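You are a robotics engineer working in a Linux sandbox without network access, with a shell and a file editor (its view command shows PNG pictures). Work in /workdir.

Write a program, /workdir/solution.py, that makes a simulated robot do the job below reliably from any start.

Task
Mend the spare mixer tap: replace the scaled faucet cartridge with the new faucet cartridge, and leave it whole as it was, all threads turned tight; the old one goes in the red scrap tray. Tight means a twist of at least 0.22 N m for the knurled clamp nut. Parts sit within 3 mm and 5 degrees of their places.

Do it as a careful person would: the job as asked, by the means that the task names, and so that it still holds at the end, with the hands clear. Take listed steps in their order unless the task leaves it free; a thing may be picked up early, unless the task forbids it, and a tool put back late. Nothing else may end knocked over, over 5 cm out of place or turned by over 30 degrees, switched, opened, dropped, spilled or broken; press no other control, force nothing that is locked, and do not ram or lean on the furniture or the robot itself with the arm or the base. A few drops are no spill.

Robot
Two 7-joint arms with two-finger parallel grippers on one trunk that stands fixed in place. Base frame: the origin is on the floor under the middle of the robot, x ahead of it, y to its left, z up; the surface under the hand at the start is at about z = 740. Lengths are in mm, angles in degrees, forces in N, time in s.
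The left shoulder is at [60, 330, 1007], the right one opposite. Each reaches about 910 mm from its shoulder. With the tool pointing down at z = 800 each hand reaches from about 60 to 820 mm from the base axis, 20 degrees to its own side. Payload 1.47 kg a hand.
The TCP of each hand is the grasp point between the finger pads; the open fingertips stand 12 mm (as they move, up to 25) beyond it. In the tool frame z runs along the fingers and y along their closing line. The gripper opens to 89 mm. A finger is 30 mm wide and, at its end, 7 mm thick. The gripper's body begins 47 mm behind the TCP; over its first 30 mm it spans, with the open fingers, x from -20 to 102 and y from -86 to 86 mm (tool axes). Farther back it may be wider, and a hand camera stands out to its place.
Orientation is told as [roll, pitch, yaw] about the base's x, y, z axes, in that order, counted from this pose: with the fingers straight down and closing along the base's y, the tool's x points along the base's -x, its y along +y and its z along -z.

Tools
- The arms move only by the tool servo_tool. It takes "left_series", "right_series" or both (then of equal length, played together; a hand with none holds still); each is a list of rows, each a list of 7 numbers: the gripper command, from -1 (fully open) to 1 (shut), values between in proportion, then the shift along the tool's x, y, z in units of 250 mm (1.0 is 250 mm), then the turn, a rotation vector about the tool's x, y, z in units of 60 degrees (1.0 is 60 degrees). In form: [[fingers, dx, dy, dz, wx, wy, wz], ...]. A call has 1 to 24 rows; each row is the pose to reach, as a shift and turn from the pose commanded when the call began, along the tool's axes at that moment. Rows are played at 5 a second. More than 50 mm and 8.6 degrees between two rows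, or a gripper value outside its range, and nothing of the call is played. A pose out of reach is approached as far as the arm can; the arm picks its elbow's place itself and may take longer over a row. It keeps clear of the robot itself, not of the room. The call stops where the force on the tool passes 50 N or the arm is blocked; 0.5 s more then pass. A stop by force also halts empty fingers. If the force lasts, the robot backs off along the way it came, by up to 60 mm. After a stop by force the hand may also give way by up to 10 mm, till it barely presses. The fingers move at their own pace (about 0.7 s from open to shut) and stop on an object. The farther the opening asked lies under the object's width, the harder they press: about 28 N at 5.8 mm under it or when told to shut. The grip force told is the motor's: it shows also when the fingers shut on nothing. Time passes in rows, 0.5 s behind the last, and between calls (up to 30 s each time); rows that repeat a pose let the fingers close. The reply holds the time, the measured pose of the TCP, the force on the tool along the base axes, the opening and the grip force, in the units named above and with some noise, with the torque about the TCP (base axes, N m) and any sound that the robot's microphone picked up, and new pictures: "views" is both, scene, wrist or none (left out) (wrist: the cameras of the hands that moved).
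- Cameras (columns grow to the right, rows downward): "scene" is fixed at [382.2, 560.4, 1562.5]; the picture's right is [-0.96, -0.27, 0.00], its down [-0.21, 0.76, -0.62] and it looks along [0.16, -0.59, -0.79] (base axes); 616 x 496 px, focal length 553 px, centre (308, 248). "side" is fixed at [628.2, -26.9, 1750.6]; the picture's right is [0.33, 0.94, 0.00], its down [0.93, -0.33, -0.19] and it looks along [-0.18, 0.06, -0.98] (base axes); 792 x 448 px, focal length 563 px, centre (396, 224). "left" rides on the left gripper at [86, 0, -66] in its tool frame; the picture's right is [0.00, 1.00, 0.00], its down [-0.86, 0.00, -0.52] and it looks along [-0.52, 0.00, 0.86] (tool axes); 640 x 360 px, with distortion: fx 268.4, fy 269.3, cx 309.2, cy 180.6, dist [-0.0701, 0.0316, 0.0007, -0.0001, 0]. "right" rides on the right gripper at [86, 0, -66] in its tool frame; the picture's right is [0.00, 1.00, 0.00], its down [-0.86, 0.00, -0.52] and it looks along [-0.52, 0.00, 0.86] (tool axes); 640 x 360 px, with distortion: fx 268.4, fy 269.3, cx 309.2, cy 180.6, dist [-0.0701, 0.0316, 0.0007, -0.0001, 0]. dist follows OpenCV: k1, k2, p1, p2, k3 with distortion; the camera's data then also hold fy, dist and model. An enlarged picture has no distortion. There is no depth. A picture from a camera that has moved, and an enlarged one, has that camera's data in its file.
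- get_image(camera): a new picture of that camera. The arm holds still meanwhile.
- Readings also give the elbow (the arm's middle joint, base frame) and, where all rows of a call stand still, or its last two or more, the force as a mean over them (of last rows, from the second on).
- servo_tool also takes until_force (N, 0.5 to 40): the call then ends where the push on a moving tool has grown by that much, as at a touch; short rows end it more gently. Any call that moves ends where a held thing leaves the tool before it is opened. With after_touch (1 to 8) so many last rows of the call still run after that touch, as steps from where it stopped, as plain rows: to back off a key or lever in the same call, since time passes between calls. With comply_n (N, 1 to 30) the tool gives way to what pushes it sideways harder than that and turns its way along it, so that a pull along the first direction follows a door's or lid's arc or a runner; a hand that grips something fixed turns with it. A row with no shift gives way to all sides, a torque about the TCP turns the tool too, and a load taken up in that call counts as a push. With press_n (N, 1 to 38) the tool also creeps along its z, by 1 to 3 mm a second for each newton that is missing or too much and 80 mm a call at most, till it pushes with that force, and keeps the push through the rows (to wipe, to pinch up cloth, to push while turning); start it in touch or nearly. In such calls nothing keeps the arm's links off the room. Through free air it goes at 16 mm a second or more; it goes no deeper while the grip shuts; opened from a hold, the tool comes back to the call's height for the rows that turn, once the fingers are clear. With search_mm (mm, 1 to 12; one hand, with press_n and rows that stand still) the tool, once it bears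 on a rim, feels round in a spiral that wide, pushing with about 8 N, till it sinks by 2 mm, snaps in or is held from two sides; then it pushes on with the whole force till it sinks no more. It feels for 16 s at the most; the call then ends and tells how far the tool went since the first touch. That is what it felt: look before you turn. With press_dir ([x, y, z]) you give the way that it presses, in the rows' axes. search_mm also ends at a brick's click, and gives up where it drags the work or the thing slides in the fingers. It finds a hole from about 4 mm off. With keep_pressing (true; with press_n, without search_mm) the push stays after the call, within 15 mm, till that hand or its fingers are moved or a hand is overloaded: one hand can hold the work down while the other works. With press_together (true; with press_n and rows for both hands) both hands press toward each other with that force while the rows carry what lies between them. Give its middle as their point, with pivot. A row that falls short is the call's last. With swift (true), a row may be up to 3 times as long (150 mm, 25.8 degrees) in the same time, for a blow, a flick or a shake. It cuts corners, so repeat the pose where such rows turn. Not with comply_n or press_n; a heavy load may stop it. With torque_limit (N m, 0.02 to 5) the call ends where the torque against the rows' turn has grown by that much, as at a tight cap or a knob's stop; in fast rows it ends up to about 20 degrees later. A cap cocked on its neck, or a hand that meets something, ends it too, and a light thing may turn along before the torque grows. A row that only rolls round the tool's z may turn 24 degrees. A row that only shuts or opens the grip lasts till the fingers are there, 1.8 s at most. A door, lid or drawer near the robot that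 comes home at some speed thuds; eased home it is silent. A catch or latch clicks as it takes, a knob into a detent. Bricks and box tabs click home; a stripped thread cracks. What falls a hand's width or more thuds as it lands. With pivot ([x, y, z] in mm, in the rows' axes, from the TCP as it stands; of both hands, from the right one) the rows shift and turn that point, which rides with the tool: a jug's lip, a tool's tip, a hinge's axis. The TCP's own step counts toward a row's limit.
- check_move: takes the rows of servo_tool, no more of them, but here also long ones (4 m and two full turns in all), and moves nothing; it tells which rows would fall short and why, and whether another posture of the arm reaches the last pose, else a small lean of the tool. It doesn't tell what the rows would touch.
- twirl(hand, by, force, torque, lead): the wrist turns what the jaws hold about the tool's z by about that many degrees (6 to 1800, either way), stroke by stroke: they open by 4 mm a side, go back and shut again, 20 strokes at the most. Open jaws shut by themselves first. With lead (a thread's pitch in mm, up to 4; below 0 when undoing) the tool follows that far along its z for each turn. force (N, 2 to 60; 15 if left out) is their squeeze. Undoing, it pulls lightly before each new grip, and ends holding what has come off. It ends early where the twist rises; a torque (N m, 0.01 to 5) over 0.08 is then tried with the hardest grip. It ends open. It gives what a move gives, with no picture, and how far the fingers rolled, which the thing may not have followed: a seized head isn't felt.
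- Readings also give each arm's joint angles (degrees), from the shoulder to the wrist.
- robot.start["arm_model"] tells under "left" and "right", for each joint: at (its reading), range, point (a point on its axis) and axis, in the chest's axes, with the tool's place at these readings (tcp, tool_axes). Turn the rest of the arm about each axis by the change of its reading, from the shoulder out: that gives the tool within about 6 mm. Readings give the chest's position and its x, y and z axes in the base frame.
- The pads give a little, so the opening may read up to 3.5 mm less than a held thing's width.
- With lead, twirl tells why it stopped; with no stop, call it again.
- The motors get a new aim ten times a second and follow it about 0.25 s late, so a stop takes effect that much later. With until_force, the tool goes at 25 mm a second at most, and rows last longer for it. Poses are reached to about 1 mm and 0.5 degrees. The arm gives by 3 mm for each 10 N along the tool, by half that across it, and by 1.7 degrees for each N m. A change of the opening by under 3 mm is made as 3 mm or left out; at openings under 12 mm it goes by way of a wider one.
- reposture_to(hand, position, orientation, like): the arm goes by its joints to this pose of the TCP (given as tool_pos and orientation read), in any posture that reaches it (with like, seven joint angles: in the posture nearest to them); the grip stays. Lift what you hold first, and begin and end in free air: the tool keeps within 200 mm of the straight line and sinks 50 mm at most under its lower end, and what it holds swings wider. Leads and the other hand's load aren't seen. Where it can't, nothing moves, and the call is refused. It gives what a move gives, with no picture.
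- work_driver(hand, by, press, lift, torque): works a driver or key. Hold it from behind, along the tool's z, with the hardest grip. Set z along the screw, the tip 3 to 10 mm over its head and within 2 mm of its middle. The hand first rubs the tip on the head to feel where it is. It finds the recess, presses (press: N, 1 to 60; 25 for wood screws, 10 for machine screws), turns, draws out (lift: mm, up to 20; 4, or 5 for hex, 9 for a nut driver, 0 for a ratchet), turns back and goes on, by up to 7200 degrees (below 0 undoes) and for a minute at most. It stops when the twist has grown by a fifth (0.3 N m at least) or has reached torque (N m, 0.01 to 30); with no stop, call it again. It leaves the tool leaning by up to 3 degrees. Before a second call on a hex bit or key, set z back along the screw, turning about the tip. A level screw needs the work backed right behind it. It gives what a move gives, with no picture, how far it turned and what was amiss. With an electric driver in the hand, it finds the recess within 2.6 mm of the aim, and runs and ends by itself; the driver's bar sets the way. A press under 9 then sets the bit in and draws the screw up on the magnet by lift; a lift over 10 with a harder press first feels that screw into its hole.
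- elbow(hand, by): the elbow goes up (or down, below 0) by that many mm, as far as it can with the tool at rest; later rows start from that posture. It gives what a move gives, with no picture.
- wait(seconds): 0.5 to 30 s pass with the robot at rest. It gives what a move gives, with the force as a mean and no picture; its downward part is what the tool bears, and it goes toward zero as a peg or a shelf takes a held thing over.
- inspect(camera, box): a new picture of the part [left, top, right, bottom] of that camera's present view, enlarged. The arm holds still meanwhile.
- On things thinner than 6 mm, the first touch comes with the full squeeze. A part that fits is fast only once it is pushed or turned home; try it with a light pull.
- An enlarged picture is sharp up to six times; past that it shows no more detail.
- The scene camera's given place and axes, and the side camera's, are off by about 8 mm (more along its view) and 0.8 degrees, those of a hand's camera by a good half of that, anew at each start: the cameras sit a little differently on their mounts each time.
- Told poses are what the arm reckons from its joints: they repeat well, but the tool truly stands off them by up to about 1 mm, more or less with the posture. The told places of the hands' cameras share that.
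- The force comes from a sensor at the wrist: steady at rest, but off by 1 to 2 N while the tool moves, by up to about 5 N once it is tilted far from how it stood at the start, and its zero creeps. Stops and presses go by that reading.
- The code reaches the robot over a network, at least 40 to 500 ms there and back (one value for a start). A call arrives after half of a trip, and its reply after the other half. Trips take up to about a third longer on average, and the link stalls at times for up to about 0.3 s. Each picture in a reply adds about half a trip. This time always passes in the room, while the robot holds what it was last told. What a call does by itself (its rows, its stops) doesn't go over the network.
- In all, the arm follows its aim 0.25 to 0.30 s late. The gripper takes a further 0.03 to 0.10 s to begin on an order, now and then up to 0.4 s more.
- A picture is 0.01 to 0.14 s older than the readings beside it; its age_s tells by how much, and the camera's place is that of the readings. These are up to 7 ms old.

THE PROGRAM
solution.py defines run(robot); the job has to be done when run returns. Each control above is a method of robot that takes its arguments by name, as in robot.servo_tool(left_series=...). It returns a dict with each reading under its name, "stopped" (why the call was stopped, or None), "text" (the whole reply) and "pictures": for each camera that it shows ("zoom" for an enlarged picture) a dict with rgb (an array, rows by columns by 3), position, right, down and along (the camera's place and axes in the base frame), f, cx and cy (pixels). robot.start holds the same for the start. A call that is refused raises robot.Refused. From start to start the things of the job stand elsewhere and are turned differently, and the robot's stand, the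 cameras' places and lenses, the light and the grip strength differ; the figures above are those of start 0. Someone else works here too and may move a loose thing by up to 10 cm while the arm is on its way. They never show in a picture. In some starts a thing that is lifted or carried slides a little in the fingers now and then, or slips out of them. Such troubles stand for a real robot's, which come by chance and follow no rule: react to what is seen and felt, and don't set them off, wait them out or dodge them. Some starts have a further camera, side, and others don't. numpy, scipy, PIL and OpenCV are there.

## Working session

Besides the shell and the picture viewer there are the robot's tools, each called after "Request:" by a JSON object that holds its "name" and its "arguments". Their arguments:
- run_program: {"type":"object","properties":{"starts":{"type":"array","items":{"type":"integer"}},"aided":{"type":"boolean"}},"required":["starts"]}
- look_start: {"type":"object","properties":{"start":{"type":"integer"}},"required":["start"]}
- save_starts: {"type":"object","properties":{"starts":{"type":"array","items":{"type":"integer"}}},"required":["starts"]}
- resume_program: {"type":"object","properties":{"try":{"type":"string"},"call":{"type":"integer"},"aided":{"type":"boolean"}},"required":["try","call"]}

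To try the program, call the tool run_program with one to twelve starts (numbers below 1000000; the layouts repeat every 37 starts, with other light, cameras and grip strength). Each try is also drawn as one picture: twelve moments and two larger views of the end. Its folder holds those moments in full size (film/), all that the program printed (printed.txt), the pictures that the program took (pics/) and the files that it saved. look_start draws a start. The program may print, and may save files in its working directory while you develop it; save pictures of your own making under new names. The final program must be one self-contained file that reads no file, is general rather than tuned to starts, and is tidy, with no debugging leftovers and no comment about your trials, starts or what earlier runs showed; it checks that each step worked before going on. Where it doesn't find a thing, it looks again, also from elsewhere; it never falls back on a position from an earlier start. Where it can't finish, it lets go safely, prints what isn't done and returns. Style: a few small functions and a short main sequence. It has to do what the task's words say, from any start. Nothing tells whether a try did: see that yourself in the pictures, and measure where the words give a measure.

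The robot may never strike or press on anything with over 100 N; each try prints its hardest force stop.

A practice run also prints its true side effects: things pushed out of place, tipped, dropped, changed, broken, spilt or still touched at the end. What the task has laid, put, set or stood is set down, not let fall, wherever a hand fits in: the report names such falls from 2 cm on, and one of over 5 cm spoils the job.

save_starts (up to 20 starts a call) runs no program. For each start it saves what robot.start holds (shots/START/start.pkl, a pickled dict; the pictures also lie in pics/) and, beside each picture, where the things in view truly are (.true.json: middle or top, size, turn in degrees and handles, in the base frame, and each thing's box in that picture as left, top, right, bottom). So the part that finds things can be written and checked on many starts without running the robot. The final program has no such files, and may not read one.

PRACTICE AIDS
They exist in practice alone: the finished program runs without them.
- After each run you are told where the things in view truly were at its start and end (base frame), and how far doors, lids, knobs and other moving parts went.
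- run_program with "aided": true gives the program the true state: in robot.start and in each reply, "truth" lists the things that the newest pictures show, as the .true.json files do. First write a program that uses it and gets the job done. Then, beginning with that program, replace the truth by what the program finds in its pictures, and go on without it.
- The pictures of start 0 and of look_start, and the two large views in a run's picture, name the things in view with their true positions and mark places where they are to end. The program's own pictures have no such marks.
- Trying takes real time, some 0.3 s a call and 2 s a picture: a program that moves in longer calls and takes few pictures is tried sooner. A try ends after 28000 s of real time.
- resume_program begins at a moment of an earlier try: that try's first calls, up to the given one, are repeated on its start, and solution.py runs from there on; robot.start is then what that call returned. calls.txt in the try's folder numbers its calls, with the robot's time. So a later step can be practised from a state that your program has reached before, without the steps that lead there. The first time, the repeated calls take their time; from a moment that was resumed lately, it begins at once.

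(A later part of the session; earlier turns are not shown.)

View /workdir/tmp/m.png

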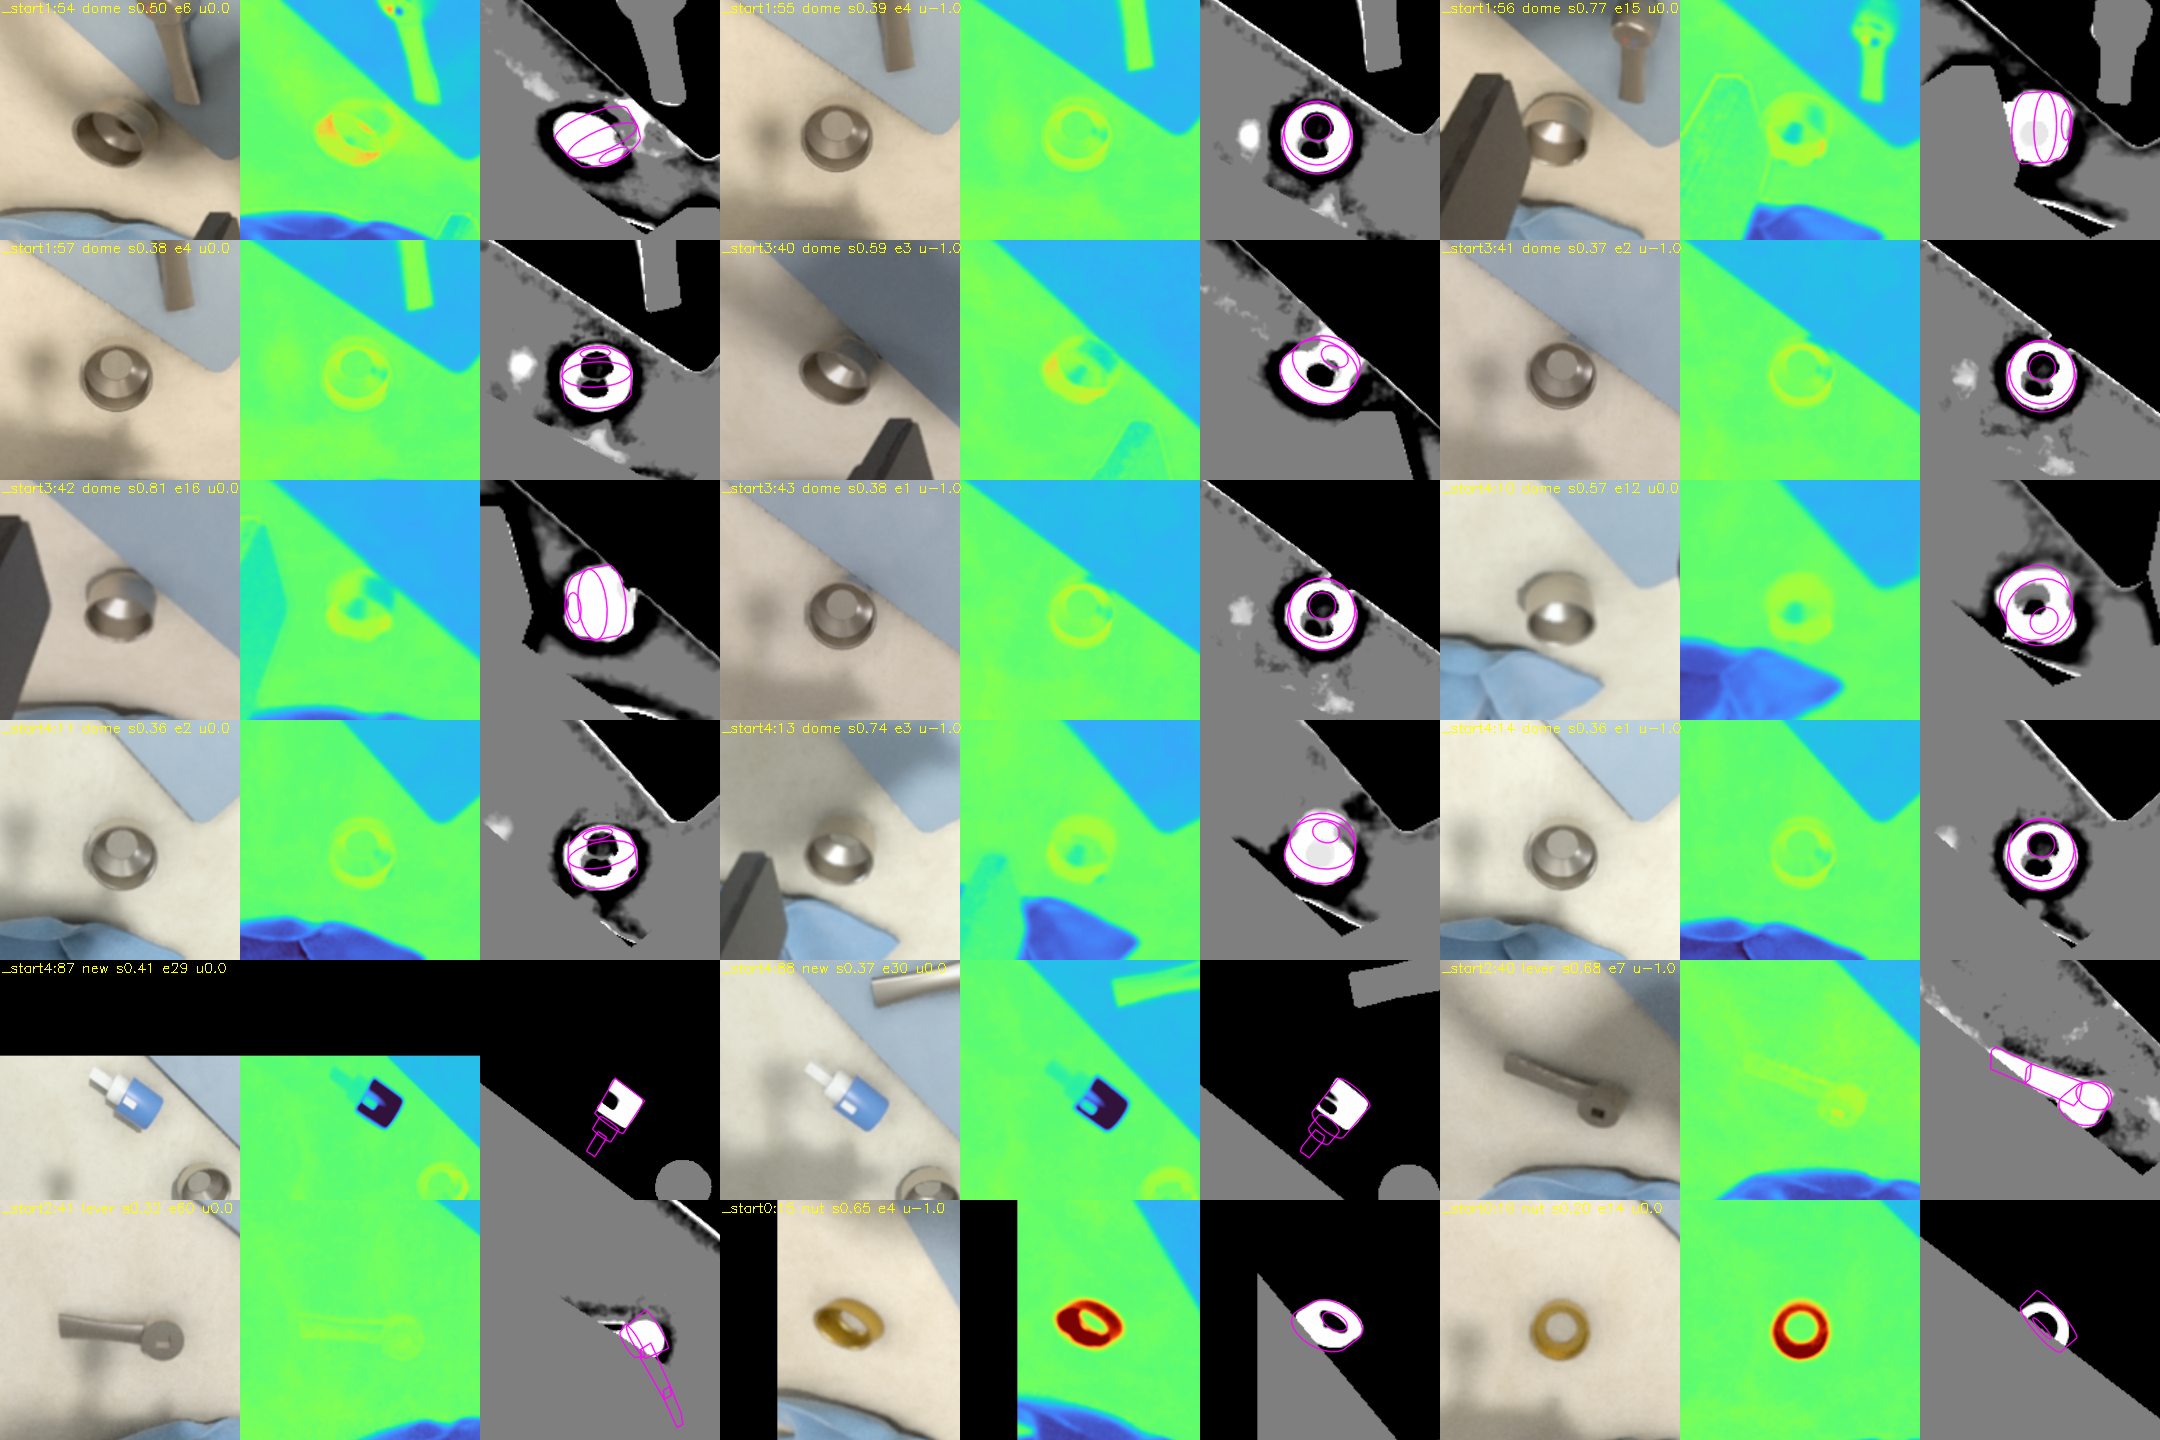

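```bash
cd /workdir && wc -l final.py && sed -n 1,420p final.py
```

```text
1154 final.py
"""Mend the spare mixer tap: strip it, scrap the old cartridge, fit the new one and build the tap up again.

Things are found by fitting their coloured outlines to the hand cameras' pictures. The last millimetres are felt.
Lengths are in mm, angles in degrees, forces in N.
"""
import contextlib
import itertools
from collections import namedtuple

import cv2
import numpy as np
from numpy.linalg import norm
from scipy.spatial.transform import Rotation

TABLE = 740.0       # height of the table
MAT = 748.0         # and of the work mat on it
CLEAR = 970.0       # at this height the hand and its load pass over the tap
REACH = 688.0       # from the shoulder, at that height
TIGHT = 0.40        # N m for the clamp nut, well over the 0.22 asked
STROKE = 300.0      # one turn of the wrist
PLAY = 26.0         # the jaws open this much wider than a part
PITCH = 1.5         # of the nut's thread
TRIES = 15          # for each step
UP = np.array([0.0, 0.0, 1.0])


class Miss(Exception):
    """A try has failed, and another may work."""


class Stuck(Exception):
    """The job cannot go on."""


# ---------------------------------------------------------------------------------------------- geometry

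def wrap(angle):
    return (angle + 180) % 360 - 180


def turn(yaw, pitch=0.0, roll=0.0):
    return Rotation.from_euler('ZYX', [yaw, pitch, roll], degrees=True).as_matrix()


class Pose(namedtuple('Pose', 'at axes')):
    """A frame. A thing's z runs up its axis and its x along the spout, the handle or the key lug.
    A hand's z runs up its fingers and its x toward its camera."""

    @property
    def yaw(self):
        return np.degrees(np.arctan2(self.axes[1, 0] - self.axes[0, 1], self.axes[0, 0] + self.axes[1, 1]))

    @property
    def lean(self):
        """What is left of its turn after the yaw, as a level rotation vector."""
        return Rotation.from_matrix(self.axes @ turn(-self.yaw)).as_rotvec(degrees=True)

    @property
    def upright(self):
        """The cosine of its tilt: 1 the right way up, 0 on its side, -1 upside down."""
        return self.axes[2, 2]

    def place(self, points):
        return np.asarray(points) @ self.axes.T + self.at

    def local(self, points):
        return (np.asarray(points) - self.at) @ self.axes

    def then(self, other):
        return Pose(self.place(other.at), self.axes @ other.axes)

    def seen_from(self, other):
        return Pose(other.local(self.at), other.axes.T @ self.axes)

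    def moved(self, way, yaw=0.0):
        return Pose(self.at + way, turn(yaw) @ self.axes)


def level(xy, z, yaw):
    return Pose(np.array([xy[0], xy[1], z], float), turn(yaw))


def axes_of(x, z):
    y = np.cross(z, x) / norm(np.cross(z, x))
    return np.column_stack([np.cross(y, z), y, z])


def apart(a, b):
    return norm(np.subtract(a[:2], b[:2]))


def box(x, y, z):
    return np.array(list(itertools.product(x, y, z)), float)


def rings(*circles):
    """Points of circles round the z axis, each given as (radius, height)."""
    angles = np.radians(np.arange(0, 360, 15))
    return np.array([(r * np.cos(a), r * np.sin(a), z) for r, z in circles for a in angles])


def slab(x, y, z, radius):
    """A box with rounded upright edges."""
    corners = box((x[0] + radius, x[1] - radius), (y[0] + radius, y[1] - radius), z)
    return (corners[:, None] + rings((radius, 0))[::2]).reshape(-1, 3)


def bar(*sections):
    """A bar along x through sections, each given as (x, half width, bottom, top)."""
    return np.vstack([box([x], (-w, w), (low, high)) for x, w, low, high in sections])


def cartridge(body, top):
    return [(body, rings((17.5, 0), (17.5, 36))), (top, rings((11.5, 36), (11.5, 50))), (top, box((-5, 5), (-5, 5), (50, 72)))]


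def fingertip(gap):
    """How far the fingertips stand beyond the TCP."""
    return np.interp(gap, [0, 22, 35, 47, 55, 70, 89], [24.5, 25.2, 24.8, 23.3, 22.1, 18.7, 12])


def fingers(gap):
    """Points of both fingers in the hand's frame."""
    tip, across = -fingertip(gap), np.linspace(-16, 16, 4)
    layers = ((tip, 8), (tip + 12, 12), (tip + 25, 16), (25, 32), (50, 50))
    finger = np.vstack([box(across, np.linspace(gap / 2, gap / 2 + thick, 3), [z]) for z, thick in layers])
    return [finger, finger * [1, -1, 1]]


def leaning(tips, yaw, lean, gap):
    """The pose of a hand with its fingertips at a place. One that leans is raised, to keep their corners as high."""
    return Pose(tips + abs(lean) / 4 * UP, turn(yaw, lean)).then(level((0, 0), fingertip(gap), 0))


GRIPPER_BODY = np.vstack([box(np.linspace(-20, 102, 9), np.linspace(-86, 86, 12), (47, 62)),
                          box(np.linspace(-40, 115, 11), np.linspace(-86, 86, 12), (77, 110, 145))])

# Each thing as convex pieces with their colours; later pieces cover earlier ones.
SHAPES = {
    'mat': [('mat', slab((-160, 160), (-390, 390), [0], 12))],
    'tap': [('wood', slab((-50, 99), (-94.5, 94.5), (0, 20), 8)), ('plate', slab((-27, 27), (-77, 77), (20, 33), 22)),
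            ('any', rings((29, 26), (29, 118))), ('any', box((0, 122), (-18, 18), (60, 115))),
            ('stack', rings((29, 118), (29, 140), (19, 168))), ('stack', box((0, 88), (-14, 14), (155, 173)))],
    'tray': [('red', slab((-53, 53), (-53, 53), (4, 25), 12))],
    'lever': [('wall', rings((17.5, 0), (15, 19))), ('metal', bar((10, 10, 12, 22), (53, 8.5, 19, 26))),
              ('metal', bar((53, 8.5, 19, 26), (83, 10, 25, 31))), ('metal', rings((15, 20), (12, 26)) - [2, 0, 0])],
    'dome': [('wall', rings((27, 0), (27, 16))), ('metal', rings((27, 17), (24.5, 27), (15, 33))), ('hole', rings((11.5, 33)))],
    'nut': [('brass', rings((23.2, 0), (23.2, 16))), ('bore', rings((10.5, 15.5)))],
    'old': cartridge('khaki', 'khaki'),
    'new': cartridge('blue', 'white'),
}
LUG = box((17, 21), (-2.5, 2.5), (24, 31.5))
SURROUND = box((-192, 210), (-490, 490), (0, 20))       # the bare table round the mat, from the mat's middle

# width: between the jaws. grip: the TCP over the part's foot. turns: the ways the jaws can lie.
# foot: how much of it one hand may cover and leave its top to the other. height: its top over its foot.
# tips: the opening at which the fingertips feel that top. seat: its foot over the mat when on the tap.
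# proud: how far it stands over its seat until it is pressed or screwed home. perch: how far, when it rests on a rim.
Part = namedtuple('Part', 'width grip turns foot height tips seat proud perch')
PARTS = {
    'lever': Part(35, 26.5, (0, 180), 10, 26, 0, 142, 1, 10),
    'dome': Part(54, 24.5, range(0, 360, 45), 21, 33, 24, 104, 1, 17),
    'nut': Part(47, 25, range(0, 360, 15), 14.5, 16, 34, 107, 4.5, 14),
    'old': Part(10, 77.5, range(0, 360, 90), 31, 72, 0, 84, 0, 34),
    'new': Part(10, 77.5, range(0, 360, 90), 31, 72, 0, 84, 0, 34),
}
# The ways a thing can lie, as (pitch, roll); the first is the right way up.
RESTS = {'mat': [(0, 0)], 'tap': [(0, 0)], 'tray': [(0, 0)], 'lever': [(20, 0), (183, 0), (0, 90), (0, -90)],
         'dome': [(0, 0), (180, 0), (90, 0)], 'nut': [(0, 0), (180, 0), (90, 0)],
         'old': [(0, 0), (90, 0)], 'new': [(0, 0), (90, 0)]}


def points_of(name):
    return np.vstack([piece for _, piece in SHAPES[name]])


def pieces_of(name, pose):
    return [(colour, pose.place(piece)) for colour, piece in SHAPES[name]]


def middle_of(name):
    points = points_of(name)
    return (points.min(0) + points.max(0)) / 2 * [1, 1, name in PARTS]


def resting(name, xy, floor, axes):
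    """The pose of a thing that lies on a level floor with its middle over xy."""
    middle = axes @ middle_of(name)
    lowest = (points_of(name) @ axes[2]).min() * (name in PARTS)
    return Pose(np.array([xy[0] - middle[0], xy[1] - middle[1], floor - lowest]), axes)


# ------------------------------------------------------------------------------------------------ vision

# Each colour as a band of log(red / blue), counted from the mat's value. Shadows leave this ratio as it is.
BANDS = {'mat': (-0.15, 0.15), 'metal': (0.2, 0.68), 'wood': (0.45, 1.35), 'brass': (1.0, 9), 'blue': (-9, -0.25),
         'white': (0.12, 0.6), 'khaki': (0.25, 1.3), 'hole': (-9, 0.22), 'wall': (0.15, 1.2)}
# The least score at which a thing counts as found.
FOUND = {'mat': 0.4, 'tap': 0.62, 'tray': 0.5, 'lever': 0.52, 'dome': 0.48, 'nut': 0.4, 'old': 0.65, 'new': 0.4}


class View:
    """A picture as maps that tell, from -1 to 1, how well each pixel has each colour."""

    def __init__(self, picture, shift=0.0, tint=(0.0, 0.0)):
        lens = np.array([[picture['f'], 0, picture['cx']], [0, picture['fy'], picture['cy']], [0, 0, 1]])
        self.rgb = cv2.undistort(picture['rgb'], lens, np.array(picture['dist']))
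        self.origin, self.focal = np.array(picture['position']) + shift, picture['f']
        self.matrix = lens @ np.array([picture['right'], picture['down'], picture['along']])
        logs = np.log(cv2.GaussianBlur(self.rgb.astype(np.float32), (0, 0), 0.8) + 6)
        self.warmth = logs[..., 0] - logs[..., 2] - tint[0]
        self.redness = logs[..., 0] - logs[..., 1] - tint[1]
        red, glare = np.clip((self.redness - 0.8) / 0.1, -1, 1), np.clip((logs[..., 0] - 5.44) / 0.06, -1, 1)
        self.maps = {colour: np.clip(np.minimum(self.warmth - low, high - self.warmth) / 0.08, -1, -red)
                     for colour, (low, high) in BANDS.items()}
        self.maps['brass'] = np.minimum(self.maps['brass'], np.clip((0.36 * self.warmth - self.redness) / 0.04, -1, 1))
        self.maps['bore'] = -self.maps['brass']
        self.maps.update({shiny: np.maximum(self.maps[shiny], np.minimum(glare, -red)) for shiny in ('metal', 'brass', 'white')})
        self.maps.update(dict.fromkeys(('any', 'plate', 'stack'), red * np.nan))
        self.maps.update(red=red, wall=np.clip(self.maps['wall'], 0, 0.5), mat=np.maximum(self.maps['mat'], red))
        self.light, self.glaring, self.seen = logs[..., 1], glare > -1, np.ones_like(red)

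    def project(self, points):
        rays = (np.asarray(points) - self.origin) @ self.matrix.T
        return rays[..., :2] / np.maximum(rays[..., 2:], 5)

    def scale(self, point):
        """Pixels for each mm at a point."""
        return self.focal / norm(point - self.origin)

    def share(self, points):
        """How many of some points lie within the picture, from 0 to 1."""
        pixels = self.project(points)
        return ((pixels > 0) & (pixels < self.seen.shape[::-1])).all(1).mean()

    def mask(self, points, margin=0, corner=(0, 0), shape=None):
        mask = np.zeros(shape or self.seen.shape, np.uint8)
        outline = cv2.convexHull(np.round((self.project(points) - corner) * 16).astype(np.int32))
        cv2.fillConvexPoly(mask, outline, 1, shift=4)
        if margin:
            cv2.polylines(mask, [outline], True, 1, 2 * margin, shift=4)
        return mask > 0

    def hide(self, points):
        self.seen[self.mask(points, 2)] = 0

    def recolour(self, where, **maps):
        self.maps.update({colour: np.where(where, new, self.maps[colour]) for colour, new in maps.items()})

    def against_wood(self, where):
        """On wood, metal has to be cooler than it, and khaki greener."""
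        metal = np.clip((0.6 - self.warmth) / 0.04, -1, self.maps['metal'])
        khaki = np.clip((0.43 * self.warmth - self.redness) / 0.02, -1, self.maps['khaki'])
        self.recolour(where, metal=metal, wall=metal.clip(0, 0.5), hole=-metal, khaki=khaki)

    def against_table(self, where):
        """The table has the colour of metal and khaki, but they are darker, and their edges are sharper than a shadow's."""
        scale = self.focal / (self.origin[2] - TABLE)
        shade = cv2.GaussianBlur(self.light, (0, 0), 8 * scale) - self.light
        edges = np.clip((shade - shade.clip(-0.04, 0.04)) / 0.08, -1, 4 * self.maps['wall'] - 1) * where
        disc = cv2.getStructuringElement(cv2.MORPH_ELLIPSE, [int(16 * scale) | 1] * 2)
        filled = cv2.morphologyEx(cv2.medianBlur(edges, 5), cv2.MORPH_CLOSE, disc)
        dark = np.where(filled > 0.5, filled, edges)
        self.recolour(where, metal=dark, wall=dark, hole=dark, khaki=dark, white=0, brass=-self.maps['bore'])

    def match(self, pieces, rim=3.0):
        """How well coloured pieces, and a rim of other colour round them, agree with the picture: from -1 to 1."""
        points = np.vstack([piece for _, piece in pieces])
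        pixels, margin = self.project(points), max(2, round(rim * self.scale(points.mean(0))))
        low = np.maximum(pixels.min(0) - margin, 0).astype(int)
        high = np.minimum(pixels.max(0) + margin + 2, self.seen.shape[::-1]).astype(int)
        if (high - low).min() < 4:
            return -1.0
        window = np.s_[low[1]:high[1], low[0]:high[0]]
        agreement = np.full(self.seen[window].shape, np.nan, np.float32)
        for sign, grown in ((-1, margin), (1, 0)):
            for colour, piece in pieces:
                np.copyto(agreement, sign * self.maps[colour][window], where=self.mask(piece, grown, low, agreement.shape))
        in_picture = min(1, 2 * np.prod(high - low) / np.prod(np.ptp(pixels, axis=0) + 2 * margin))
        return float(np.nansum(agreement * self.seen[window]) / max(1, np.isfinite(agreement).sum()) * in_picture)


def climb(score, steps, start=(0, 0, 0)):
    """Pattern search for the highest score. Gives the place and the score."""
    best, top = np.array(start, float), score(start)
    ways = [sign * way for way in np.diag(steps) if way.any() for sign in (1, -1)]
    for size in 0.5 ** np.arange(6):
        gained = True
        while gained:
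            gained = False
            for way in ways:
                value = score(best + size * way)
                if value > top:
                    best, top, gained = best + size * way, value, True
    return best, top


def best_of(fits):
    return max(fits, key=lambda fit: fit[1], default=(None, -1))


def is_round(name, axes):
    return name in ('nut', 'dome', 'new') and abs(axes[2, 2]) > 0.9


def refine(view, name, pose, step=2.0):
    """Slide and turn a pose till it fits the picture best. Gives the pose and its score."""
    arm = pose.axes @ middle_of(name)

    def tried(change):
        return pose.moved([change[0], change[1], 0] + arm - turn(change[2]) @ arm, change[2])
    steps = [step, step, 0 if is_round(name, pose.axes) else min(8, 4 * step)]
    change, score = climb(lambda change: view.match(pieces_of(name, tried(change))), steps)
    return tried(change), score


def search(view, name, floor, rests, former_yaw=0):
    """Try a thing, in some ways to lie, wherever the picture shows its colour. Gives the best pose and its score."""
    step = {'mat': 80, 'tap': 30, 'tray': 25}.get(name, 12)
    colour = next(colour for colour, _ in SHAPES[name] if colour != 'wall')
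    shown, height, places = view.maps[colour] * view.seen > 0, middle_of(name)[2], []
    for xy in box(np.arange(300, 850, step), np.arange(-680, 540, step), [0])[:, :2]:
        if floor(xy):
            middle = np.array([*xy, floor(xy) + height])
            (u, v), r = view.project(middle).astype(int), int(1.4 * step * view.scale(middle)) + 1
            if shown[max(v - r, 0):max(v + r, 0), max(u - r, 0):max(u + r, 0)].sum() > r * r / 2:
                places.append(xy)
    fits = []
    for rest in rests:
        yaws = [former_yaw] if is_round(name, turn(0, *rest)) else range(0, 360, 20)
        rough = []
        for axes in [turn(yaw, *rest) for yaw in yaws]:
            poses = [resting(name, xy, floor(xy), axes) for xy in places]
            rough += sorted(((view.match(pieces_of(name, pose), step / 3), pose) for pose in poses), key=lambda fit: -fit[0])[:2]
        fits += [refine(view, name, pose, step / 3) for _, pose in sorted(rough, key=lambda fit: -fit[0])[:8]]
    return best_of((pose, score * view.share(pose.place(points_of(name))) ** (name in PARTS)) for pose, score in fits)


def mat_tint(view):
    """The colour of the mat, which is the coolest large surface on the table."""
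    pixels = view.project(box(range(330, 820, 10), range(-600, 450, 10), [MAT])).astype(int)
    u, v = pixels[((pixels > 0) & (pixels < view.seen.shape[::-1])).all(1)].T
    mat = abs(view.warmth[v, u] - np.percentile(view.warmth[v, u], 20)) < 0.1
    return np.median(view.warmth[v, u][mat]), np.median(view.redness[v, u][mat])


def camera_shift(view, pose):
    """How far a hand's camera sits from its told place, from where the wide open fingertips show."""
    light = view.rgb.max(2).astype(np.float32)
    black, bright = np.percentile(light[-len(light) // 5:], 15), np.percentile(light, 60)
    view.maps['dark'] = np.clip(1 - 2.5 * (light - black) / (bright - black), -1, 1)
    tips = [[('any', box((-19, 19), (side * 41, side * 56), (2, 10))),
             ('dark', box((-15, 15), (side * 44.45, side * 51.45), (-12, 2)))] for side in (1, -1)]

    def score(shift):
        return sum(view.match([(colour, pose.place(piece - shift)) for colour, piece in tip], 2.5) for tip in tips)
    starts = sorted(box(*[range(-15, 16, 5)] * 3), key=score)[-8:]
    return best_of(climb(score, [2, 2, 2], start) for start in starts)[0]


# ------------------------------------------------------------------------------------------------ motion

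class Hand:
    """An arm with its gripper and its camera. load names the part that it holds, and grasp is its pose on that part."""

    def __init__(self, robot, side):
        self.robot, self.side, self.sign = robot, side, 1 if side == 'left' else -1
        self.shoulder = np.array([60.0, 330.0 * self.sign])
        self.load = self.grasp = self.other = None
        self.opening, self.width, self.heard, self.cramped = 89, 0, '', False
        self.read(robot.start)
        plain = View(robot.start['pictures'][side])
        self.tint, self.camera = mat_tint(plain), camera_shift(plain, self.pose)
        self.first_view = self.view(robot.start)

    def read(self, reply):
        roll, pitch, yaw = reply[self.side + '_orientation']
        self.pose = Pose(np.array(reply[self.side + '_tool_pos'], float), turn(yaw + 180, -pitch, -roll))
        self.force, self.twist = np.array(reply[self.side + '_force']), reply[self.side + '_moment'][2]
        self.gap, self.joints = reply[self.side + '_finger_gap'], reply[self.side + '_joint angles']
        self.heard += ''.join(line for line in reply.get('text', '').splitlines() if 'heard' in line)

    def view(self, reply=None):
        """A picture from the hand's camera, less what the fingers and their load cover."""
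        reply = reply or self.robot.get_image(camera=self.side)
        view = View(reply['pictures'][self.side], self.pose.axes @ self.camera, self.tint)
        for points in fingers(self.gap):
            view.hide(self.pose.place(points))
        if self.load:
            view.hide(self.pose.place(self.grasp.local(points_of(self.load))))
        return view

    def bearing(self, at):
        return np.degrees(np.arctan2(at[1] - self.shoulder[1], at[0] - self.shoulder[0]))

    def wrist(self, pose):
        return wrap(pose.yaw - self.bearing(pose.at))

    def reaches(self, pose):
        centre = pose.place(247 * UP)
        return abs(self.wrist(pose)) < 170 and np.hypot(apart(centre, self.shoulder) - 76, centre[2] - 1007) < 636

    def can_take(self, name, pose):
        at_ease = 420 < apart(pose.at, self.shoulder) < REACH - 10
        return at_ease and any(self.reaches(pose.then(grasp)) for grasp in grasps(name, pose)[0])

    def toward(self, at, reach):
        """A place, or the nearest to it within a reach."""
        way = np.subtract(at[:2], self.shoulder)
        return self.shoulder + way * min(1, reach / norm(way))

    def over(self, at, yaw=None):
        """The highest pose of use over a place. Unless a yaw is asked, the camera is on the shoulder's side."""
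        at = self.toward(at, REACH + 15)
        height = 760 + np.sqrt(646 ** 2 - (apart(at, self.shoulder) - 76) ** 2)
        return level(at, min(height, CLEAR), self.bearing(at) - 150 * self.sign if yaw is None else yaw)

    def play(self, rows, **options):
        """Run rows of shifts and turns in the hand's frame. Gives why the call stopped, if it did."""
        rows = np.array(rows, float) / [250, -250, -250, 60, -60, -60]
```

```bash
cd /workdir && sed -n 420,800p final.py
```

```text
        rows = np.array(rows, float) / [250, -250, -250, 60, -60, -60]
        series = [[1 - self.opening / 44.5, *row] for row in rows.tolist()]
        reply = self.robot.servo_tool(**{self.side + '_series': series}, **options)
        self.read(reply)
        stopped = reply['stopped'] or ''
        if self.load and (self.gap < self.width - 4 or 'left the tool' in stopped):
            self.let_go()
            raise Miss('the fingers are empty')
        return '' if 'left the tool' in stopped else stopped

    def jaws(self, opening):
        if opening != self.opening:
            self.opening = opening
            self.play([[0] * 6])

    def open_for(self, width):
        self.width = width
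        self.jaws(width + PLAY)

    def shut(self, name):
        """Shut on a part, and give way to it if it pushes from the side."""
        free = self.force
        self.jaws(0)
        if abs(self.gap - self.width) > 4.5:
            self.let_go()
            raise Miss('the grip is not right')
        self.load = name
        for _ in range(2):
            push = (self.force - free) @ self.pose.axes[:, 1]
            if abs(push) > 2:
                self.play([[0, 0.25 * push, 0, 0, 0, 0]] * 2)

    def let_go(self):
        self.load = None
        self.open_for(self.width)

    def back_off(self, by):
        self.play([[0, 0, by * share, 0, 0, 0] for share in (0.5, 1)])

    def laying(self, at, floor):
        """The pose in which the load is set down at a place: the way to lie that is nearest to how it is held."""
        up = max((turn(0, *rest)[2] for rest in RESTS[self.load]), key=lambda up: up @ self.grasp.axes[:, 2])
        return resting(self.load, at, floor, self.over(at).axes @ axes_of(self.grasp.axes[:, 0], up).T)

    def press(self, force, rows=10, **options):
        return self.play([[0] * 6] * rows, press_n=force, **options)

    def stroke(self, by, rise=0.0, pace=23.5, **options):
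        """Roll about the hand's own axis, anticlockwise from above."""
        count = max(1, int(np.ceil(abs(by) / pace)))
        return self.play(np.outer(np.arange(1, count + 1) / count, [0, 0, rise, 0, 0, by]), **options)

    def feel(self, at, force=4):
        """Creep to a place, unless something is in the way. Tells whether it was."""
        way = self.pose.local(at)
        count = int(np.clip(np.ceil(norm(way) / 4), 1, 24))
        return bool(self.play(np.outer(np.arange(1, count + 1) / count, [*way, 0, 0, 0]), until_force=force))

    def move(self, target, within=1.2):
        """Go straight to a pose. The wrist turns the way that keeps it in its range."""
        for _ in range(5):
            here = self.pose
            way, tip = target.at - here.at, target.lean - here.lean
            swing = self.wrist(target) - self.wrist(here) + self.bearing(target.at) - self.bearing(here.at)
            angle = norm(tip) + abs(swing)
            if norm(way) < within and np.hypot(norm(tip), swing) < 0.7 * within:
                return
            count = int(1.5 * max(norm(way) / 48, angle / 8.2)) + 1
            steps, rows = np.linspace(0, 1, min(count, 23) + 1)[1:], []
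            for share in (3 * steps ** 2 - 2 * steps ** 3) * min(1, 23 / count):
                axes = Rotation.from_rotvec(here.lean + share * tip, degrees=True).as_matrix() @ turn(here.yaw + share * swing)
                rows.append([*share * way @ here.axes, *Rotation.from_matrix(here.axes.T @ axes).as_rotvec(degrees=True)])
            if self.play(rows + rows[-1:]):
                raise Miss('the hand met something')
        if norm(target.at - self.pose.at) > within + 3:
            self.cramped = True
            raise Miss('the arm fell short')

    def unfold(self, toward):
        """Bring the arm, high over the bench, into the posture with the upper arm leaning forward, if it finds a way."""
        bearing = -self.sign * np.clip(-self.sign * self.bearing(toward), -10, 45)
        x, y = self.shoulder + 560 * turn(bearing)[:2, 0]
        self.cramped = False
        with contextlib.suppress(self.robot.Refused):
            self.read(self.robot.reposture_to(hand=self.side, position=[x, y, 1050], orientation=[0, 0, bearing + 30 * self.sign],
                                              like=[-self.sign * bearing, 20, 0, 80, 0, 80, -150]))

    def rise(self):
        """Get clear of the bench and of the other hand, with the fingers pointing down."""
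        if self.pose.upright < 0.5:
            self.move(self.pose.then(level((0, 0), 130, 0)), 10)
            self.move(self.over(self.pose.at), 6)
        elif self.pose.upright < 0.98:
            self.back_off(50)
        top = self.over(self.pose.at, self.pose.yaw)
        if self.pose.at[2] < top.at[2] - 6:
            self.move(top, 6)

    def park(self):
        home = level((300, 420 * self.sign), 1020, 180 + 45 * self.sign)
        if apart(self.pose.at, home.at) > 30:
            self.rise()
            self.move(home, 15)

    def travel(self, target, within=1.2):
        """Go to a pose: up, across and down, with the other hand out of the way."""
        self.other.park()
        top = self.over(target.at, target.yaw)
        swing = self.wrist(top) - self.wrist(self.pose)
        if apart(self.pose.at, top.at) > 10 or abs(swing) > 20 or self.cramped or self.pose.upright < 0.5:
            self.rise()
            if self.cramped or (self.joints[1] < 0 and apart(top.at, self.shoulder) > 500):
                self.unfold(top.at)
            swing = self.wrist(top) - self.wrist(self.pose)
            if abs(swing) > 45:
                self.stroke(swing)
            self.move(top, 6)
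        self.move(target, within)


# --------------------------------------------------------------------------------------------- the bench

class Bench:
    """The two hands, and what is known of the things before them."""

    def __init__(self, robot):
        self.hands = right, left = Hand(robot, 'right'), Hand(robot, 'left')
        right.other, left.other = left, right
        self.worker, self.eye = None, right                 # the hand that works at the tap, and the one that looks
        self.poses = {}                                     # of the things that stand loose
        self.on_tap = {'lever', 'dome', 'nut', 'old'}
        self.fallen = set()                                 # the parts that were lost, and may lie any way up
        self.needed, self.best = dict(FOUND), 0             # a search in vain lowers the score needed to the best it saw
        self.failures = self.misses = 0                     # failed tries of the step at hand, and since the last grip
        self.pushes = []                                    # where the pushes since the last grip have begun
        self.seated = {}                                    # for each seat, the height felt before the tap was stripped

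    def covers(self, name, at, margin=0, piece=0):
        outline, local = SHAPES[name][piece][1][:, :2], self.poses[name].local([at[0], at[1], MAT])[:2]
        return bool((local > outline.min(0) - margin).all() and (local < outline.max(0) + margin).all())

    def floor(self, name, at):
        """The height at which a thing would lie at a place, or None where it is not sought."""
        if name != 'mat' and not self.covers('mat', at):
            off = np.subtract(at[:2], self.poses['mat'].at[:2])
            return TABLE if name in self.fallen and (abs(off) < -SURROUND[0, :2]).all() else None
        ledges = (('tap', 10, 0, 20), ('tap', 0, 1, 33), ('tray', 0, 0, 4)) * (name in PARTS)
        return MAT + max((rise for other, *zone, rise in ledges if self.covers(other, at, *zone)), default=0)

    def screen(self, view, name):
        """Blank out of a view what could be taken for a part, and suit its colours to the ground that they show against."""
        mat, base, tray = (view.mask(self.poses[ground].place(SHAPES[ground][0][1] * size))
                           for ground, size in (('mat', 0.97), ('tap', 1), ('tray', 1)))
        near = view.mask(self.poses['mat'].at + SURROUND) * (name in self.fallen)
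        view.seen *= (mat | near) & ~((base | tray) & view.glaring)
        view.against_wood(base)
        view.against_table(~mat & ~base)
        grounds = ('mat', 'red', 'wood') + ('plate',) * (name not in ('lever', 'dome'))
        for other, pose in self.poses.items():
            for colour, piece in pieces_of(other, pose):
                if other != name and colour not in grounds:
                    view.hide(piece)

    def spot(self, views, name):
        """Find a thing in some views: where it was, or else anywhere. Tells whether it shows."""
        for view in views:
            if name in PARTS:
                self.screen(view, name)
        pose, score = best_of(refine(view, name, self.poses[name]) for view in views if name in self.poses)
        if score < FOUND[name] + 0.1 or name in self.fallen:
            rests = RESTS[name] if name in self.fallen else RESTS[name][:1]
            yaw = pose.yaw if pose else 0
            other, rival = best_of(search(view, name, lambda at: self.floor(name, at), rests, yaw) for view in views)
            if rival > score + 0.08 * (score > FOUND[name]):
                pose, score = other, rival
        self.best = max(self.best, score)
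        if score < self.needed[name]:
            return False
        self.poses[name] = pose
        return True

    def look(self, name, at):
        """Look for a thing from over a place, or from as near to it as a hand gets."""
        if name == 'tap' and self.worker:
            self.eye = self.worker
        elif apart(at, self.eye.shoulder) > max(REACH + 10, apart(at, self.eye.other.shoulder)):
            self.eye = self.eye.other
        self.eye.travel(self.eye.over(self.eye.toward(at, REACH)), 6)
        return self.spot([self.eye.view()], name)

    def locate(self, name):
        """Find a thing and see it from above. If it is not at its last place, look from all over the bench."""
        last = self.poses[name].at if name in self.poses else self.eye.pose.at
        places = sorted(box((460, 640), range(-560, 401, 190), [0]), key=lambda at: apart(at, last))
        if name in PARTS and name not in self.poses:
            self.fallen.add(name)
        self.best = 0
        for at in [last] + places:
            for _ in range(4):
                if not self.look(name, at):
                    break
                if apart(self.poses[name].at, at) < 30:
                    self.on_tap.discard(name)
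                    return self.poses[name]
                at = self.poses[name].at
        if name in PARTS:
            self.poses.pop(name, None)
            self.on_tap |= self.fallen & {name}
        self.needed[name] = FOUND[name] * np.clip(0.65 * self.best / FOUND[name], 0.42, 1)
        raise Miss(f'cannot see the {name}')

    def verify(self, view, name, within):
        """Find a part in a view from close by. Tells whether it is about where it was."""
        self.screen(view, name)
        pose, score = refine(view, name, self.poses[name])
        if score < 0.25 * self.needed[name] / FOUND[name] or apart(pose.at, self.poses[name].at) > within:
            return False
        self.poses[name] = pose
        return True

    def room(self, points, but=None):
        """The least distance from points to the things that rise above the lowest, and to the leaflet behind the mat."""
        x, y, z = (points - self.poses['mat'].at).T
        least = np.maximum(175 + 0.55 * z - x, abs(y) - 340).min()
        for name, pose in [*self.poses.items(), *((name, self.seat(name)) for name in self.on_tap)]:
            frame = level(pose.at, 0, pose.yaw)
            local = frame.local(points)
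            for colour, piece in pieces_of(name, pose):
                low, high = frame.local(piece).min(0), frame.local(piece).max(0)
                if name != but and colour not in ('mat', 'stack') and high[2] > points[:, 2].min():
                    outside = np.maximum((low - local) * [1, 1, 0], local - high)
                    within_rim = (-outside[:, :2].max(1) - 4) * (name == 'tray')
                    least = min(least, np.maximum(norm(outside.clip(0), axis=1), within_rim).min())
        return least

    def elbow_room(self, hand, name, pose, gap):
        """The room that a hand has at a pose by a part; none if it cannot get there. The fingers need less than the body."""
        body, tips = pose.place(GRIPPER_BODY), pose.place(np.vstack(fingers(gap)))
        return min(self.room(body, name), self.room(tips, name) + 3) if hand.reaches(pose) else 0

    def free_spot(self, hand, users):
        """A pose on the mat for a hand's load: clear of all else, in reach of its users, and near the tap.
        The little ground that both hands reach is kept for passing things between them."""
        name, choices = hand.load, []
        for x, y, _ in box(range(-110, 111, 20), range(-320, 321, 20), [0]):
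            pose = hand.laying(self.poses['mat'].place([x, y, 0]), MAT)
            at = pose.at
            if all(user.can_take(name, pose) for user in users) and apart(at, hand.pose.at) > 90:
                room = min(self.room(np.vstack([pose.place(points_of(name)), pose.at + rings((50, 5), (25, 5))])),
                           self.elbow_room(hand, name, pose.then(hand.grasp), hand.width + PLAY), 120 - abs(x), 35)
                shared = apart(at, hand.other.shoulder) < REACH + 40
                if room > 5:
                    choices.append((pose, room - 0.03 * apart(at, self.poses['tap'].at) - 0.07 * abs(x + 10) - 18 * shared))
        if not choices:
            raise Stuck('there is no free place on the mat')
        return best_of(choices)[0]

    def seat(self, name):
        """A part's pose on the tap. A cartridge's key lug points away from the spout."""
        return self.poses['tap'].then(level((0, 0), PARTS[name].seat, 180 * (name in ('old', 'new'))))


# ------------------------------------------------------------------------------------- handling the parts

def grip(bench, hand, name, grasp, quarter):
    """Shut on a part. A first grip and a quarter turn to a second one bring its axis onto the hand's."""
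    hand.shut(name)
    if quarter:
        hand.let_go()
        hand.stroke(quarter)
        hand.shut(name)
    hand.grasp = grasp.then(level((0, 0), 0, quarter))
    bench.poses.pop(name, None)
    bench.misses, bench.pushes, bench.needed[name] = 0, [], FOUND[name]


def find_lug(bench, hand):
    """Turn the hand over the new cartridge till its key lug shows, and take the cartridge's yaw from that."""
    for by in (0, 100, 200, 300):
        pose = bench.poses['new']
        high = hand.over(pose.at)
        eye = level(pose.at, min(pose.at[2] + 160, high.at[2]), high.yaw + by * hand.sign)
        if bench.elbow_room(hand, 'new', eye, hand.gap) < 10:
            eye = hand.over(pose.at, eye.yaw)
        hand.travel(eye, 6)
        view = hand.view()
        pose = refine(view, 'new', pose)[0]
        turned = [pose._replace(axes=turn(eye.yaw + off)) for off in range(-60, 61)]
        pose, score = best_of((pose, view.match([('white', pose.place(LUG))], 2)) for pose in turned)
        if score > 0.42:
            bench.poses['new'] = pose
            return
    raise Miss('cannot see the key lug')


def grasps(name, pose):
    """The poses of a hand on a part as it lies, and the width between the jaws. A fallen part is taken by its foot."""
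    part = PARTS[name]
    if pose.upright > 0.8:
        return [level((0, 0), part.grip, by) for by in part.turns], part.width
    if pose.upright < -0.8:
        tips, (x, y, _), turns = pose.place(part.foot * UP), pose.axes[:, 1], part.turns
    else:
        tips, (x, y, _), turns = pose.place((part.foot - 15) * UP) - 9 * UP, pose.axes[:, 2], (0, 180)
    width, yaw = np.ptp(SHAPES[name][0][1][:, 0]), np.degrees(np.arctan2(y, x))
    return [leaning(tips, yaw + by, 0, width).seen_from(pose) for by in turns], width


def hinders(grasp):
    """Whether a hand has its camera over its load's top, in the other hand's way."""
    return grasp.axes[2, 0] > 0.8


def turned_over(bench, hand, view, name):
    """Tell whether a part that lies flat is the other way up than it looked, and put its pose right.
    The lever has a red dot on top, and fingertips sink into an upturned nut or dome."""
    pose, part, start = bench.poses[name], PARTS[name], hand.pose
    if name in ('old', 'new') or abs(pose.upright) < 0.8:
        return False
    middle = pose.place(middle_of(name))
    floor = bench.floor(name, middle) or MAT
    if name == 'lever':
        dots = cv2.morphologyEx(view.redness, cv2.MORPH_TOPHAT, np.ones((13, 13)))
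        right_way = dots[view.mask(pose.place(rings((32, part.height * (pose.upright > 0)))))].max() > 0.45
    else:
        hand.jaws(0)
        right_way = hand.feel([*middle[:2], floor + part.height + fingertip(0) - 8])
        hand.move(start, 3)
    if right_way == (pose.upright > 0):
        return False
    bench.poses[name] = resting(name, middle, floor, turn(pose.yaw + 180, *RESTS[name][not right_way]))
    return True


def pushes_along(bench, hand, name, way):
    """The poses from which the shut fingers can move a part one way, each with its merit.
    They push it from behind, the lower the surer; or, failing that, they drag it by its top."""
    pose = bench.poses[name]
    points, core = pose.place(points_of(name)), pose.place(SHAPES[name][0][1]).mean(0)
    in_lane = points[abs(np.cross(points - core, way)[:, 2]) < 25]
    behind, bottom, top = core + way * (min((in_lane - core) @ way) - 22), points[:, 2].min(), points[:, 2].max()
    places = [(behind, MAT + height, False) for height in (6, 26, 39)] + [(core, max(top, MAT + 26), True)]
    for (at, height, drags), yaw, lean in itertools.product(places, range(0, 360, 30), (0, 20)):
        if drags or bottom < height + lean / 4 < top - 5:
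            start = leaning(np.array([at[0], at[1], height]), yaw, lean, 0)
            room = min(bench.elbow_room(hand, name, start.moved(by * way), 0) for by in (0, 35, 70))
            tried = sum(norm(start.at - earlier) < 18 for earlier in bench.pushes)
            if room > 4:
                yield (start, way, drags), min(room, 15) - 0.25 * lean - (40 if drags else 0.7 * (height - bottom)) - 25 * tried


def push_clear(bench, hand, name):
    """Push a part toward open ground on the mat. Tells whether there was a way to do it."""
    pose, pushes = bench.poses[name], []
    choices, width = grasps(name, pose)
    for way in rings((1, 0)):
        end = pose.moved(55 * way)
        gain = min(20, max(bench.elbow_room(hand, name, end.then(grasp), width + PLAY) for grasp in choices))
        gain += sum(min(10, bench.room(pose.place(points_of(name)) + by * way, name)) for by in (10, 30, 55))
        gain += 0.1 * (apart(end.at, bench.poses['tap'].at) - abs(end.at[0] - bench.poses['mat'].at[0]))
        if bench.covers('mat', end.at, -30):
            pushes += [(push, gain + merit) for push, merit in pushes_along(bench, hand, name, way)]
    if not pushes:
        return False
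    start, way, drags = best_of(pushes)[0]
    bench.pushes.append(start.at)
    bench.fallen.add(name)
    hand.jaws(0)
    hand.travel(start.moved(45 * UP), 3)
    hand.feel(start.at - 15 * drags * UP, 5)
    if drags:
        hand.press(4, 3)
        hand.play(np.outer(np.arange(1, 15) * 5, [*way @ hand.pose.axes, 0, 0, 0]), press_n=4)
    else:
        hand.feel(hand.pose.at + 70 * way, 8)
        hand.feel(hand.pose.at - 8 * way, 8)
    return True


def choose_grasp(bench, hand, name):
    """Gives the best grasp on a loose part, a quarter turn that is free there, and whether the hold will be square.
```

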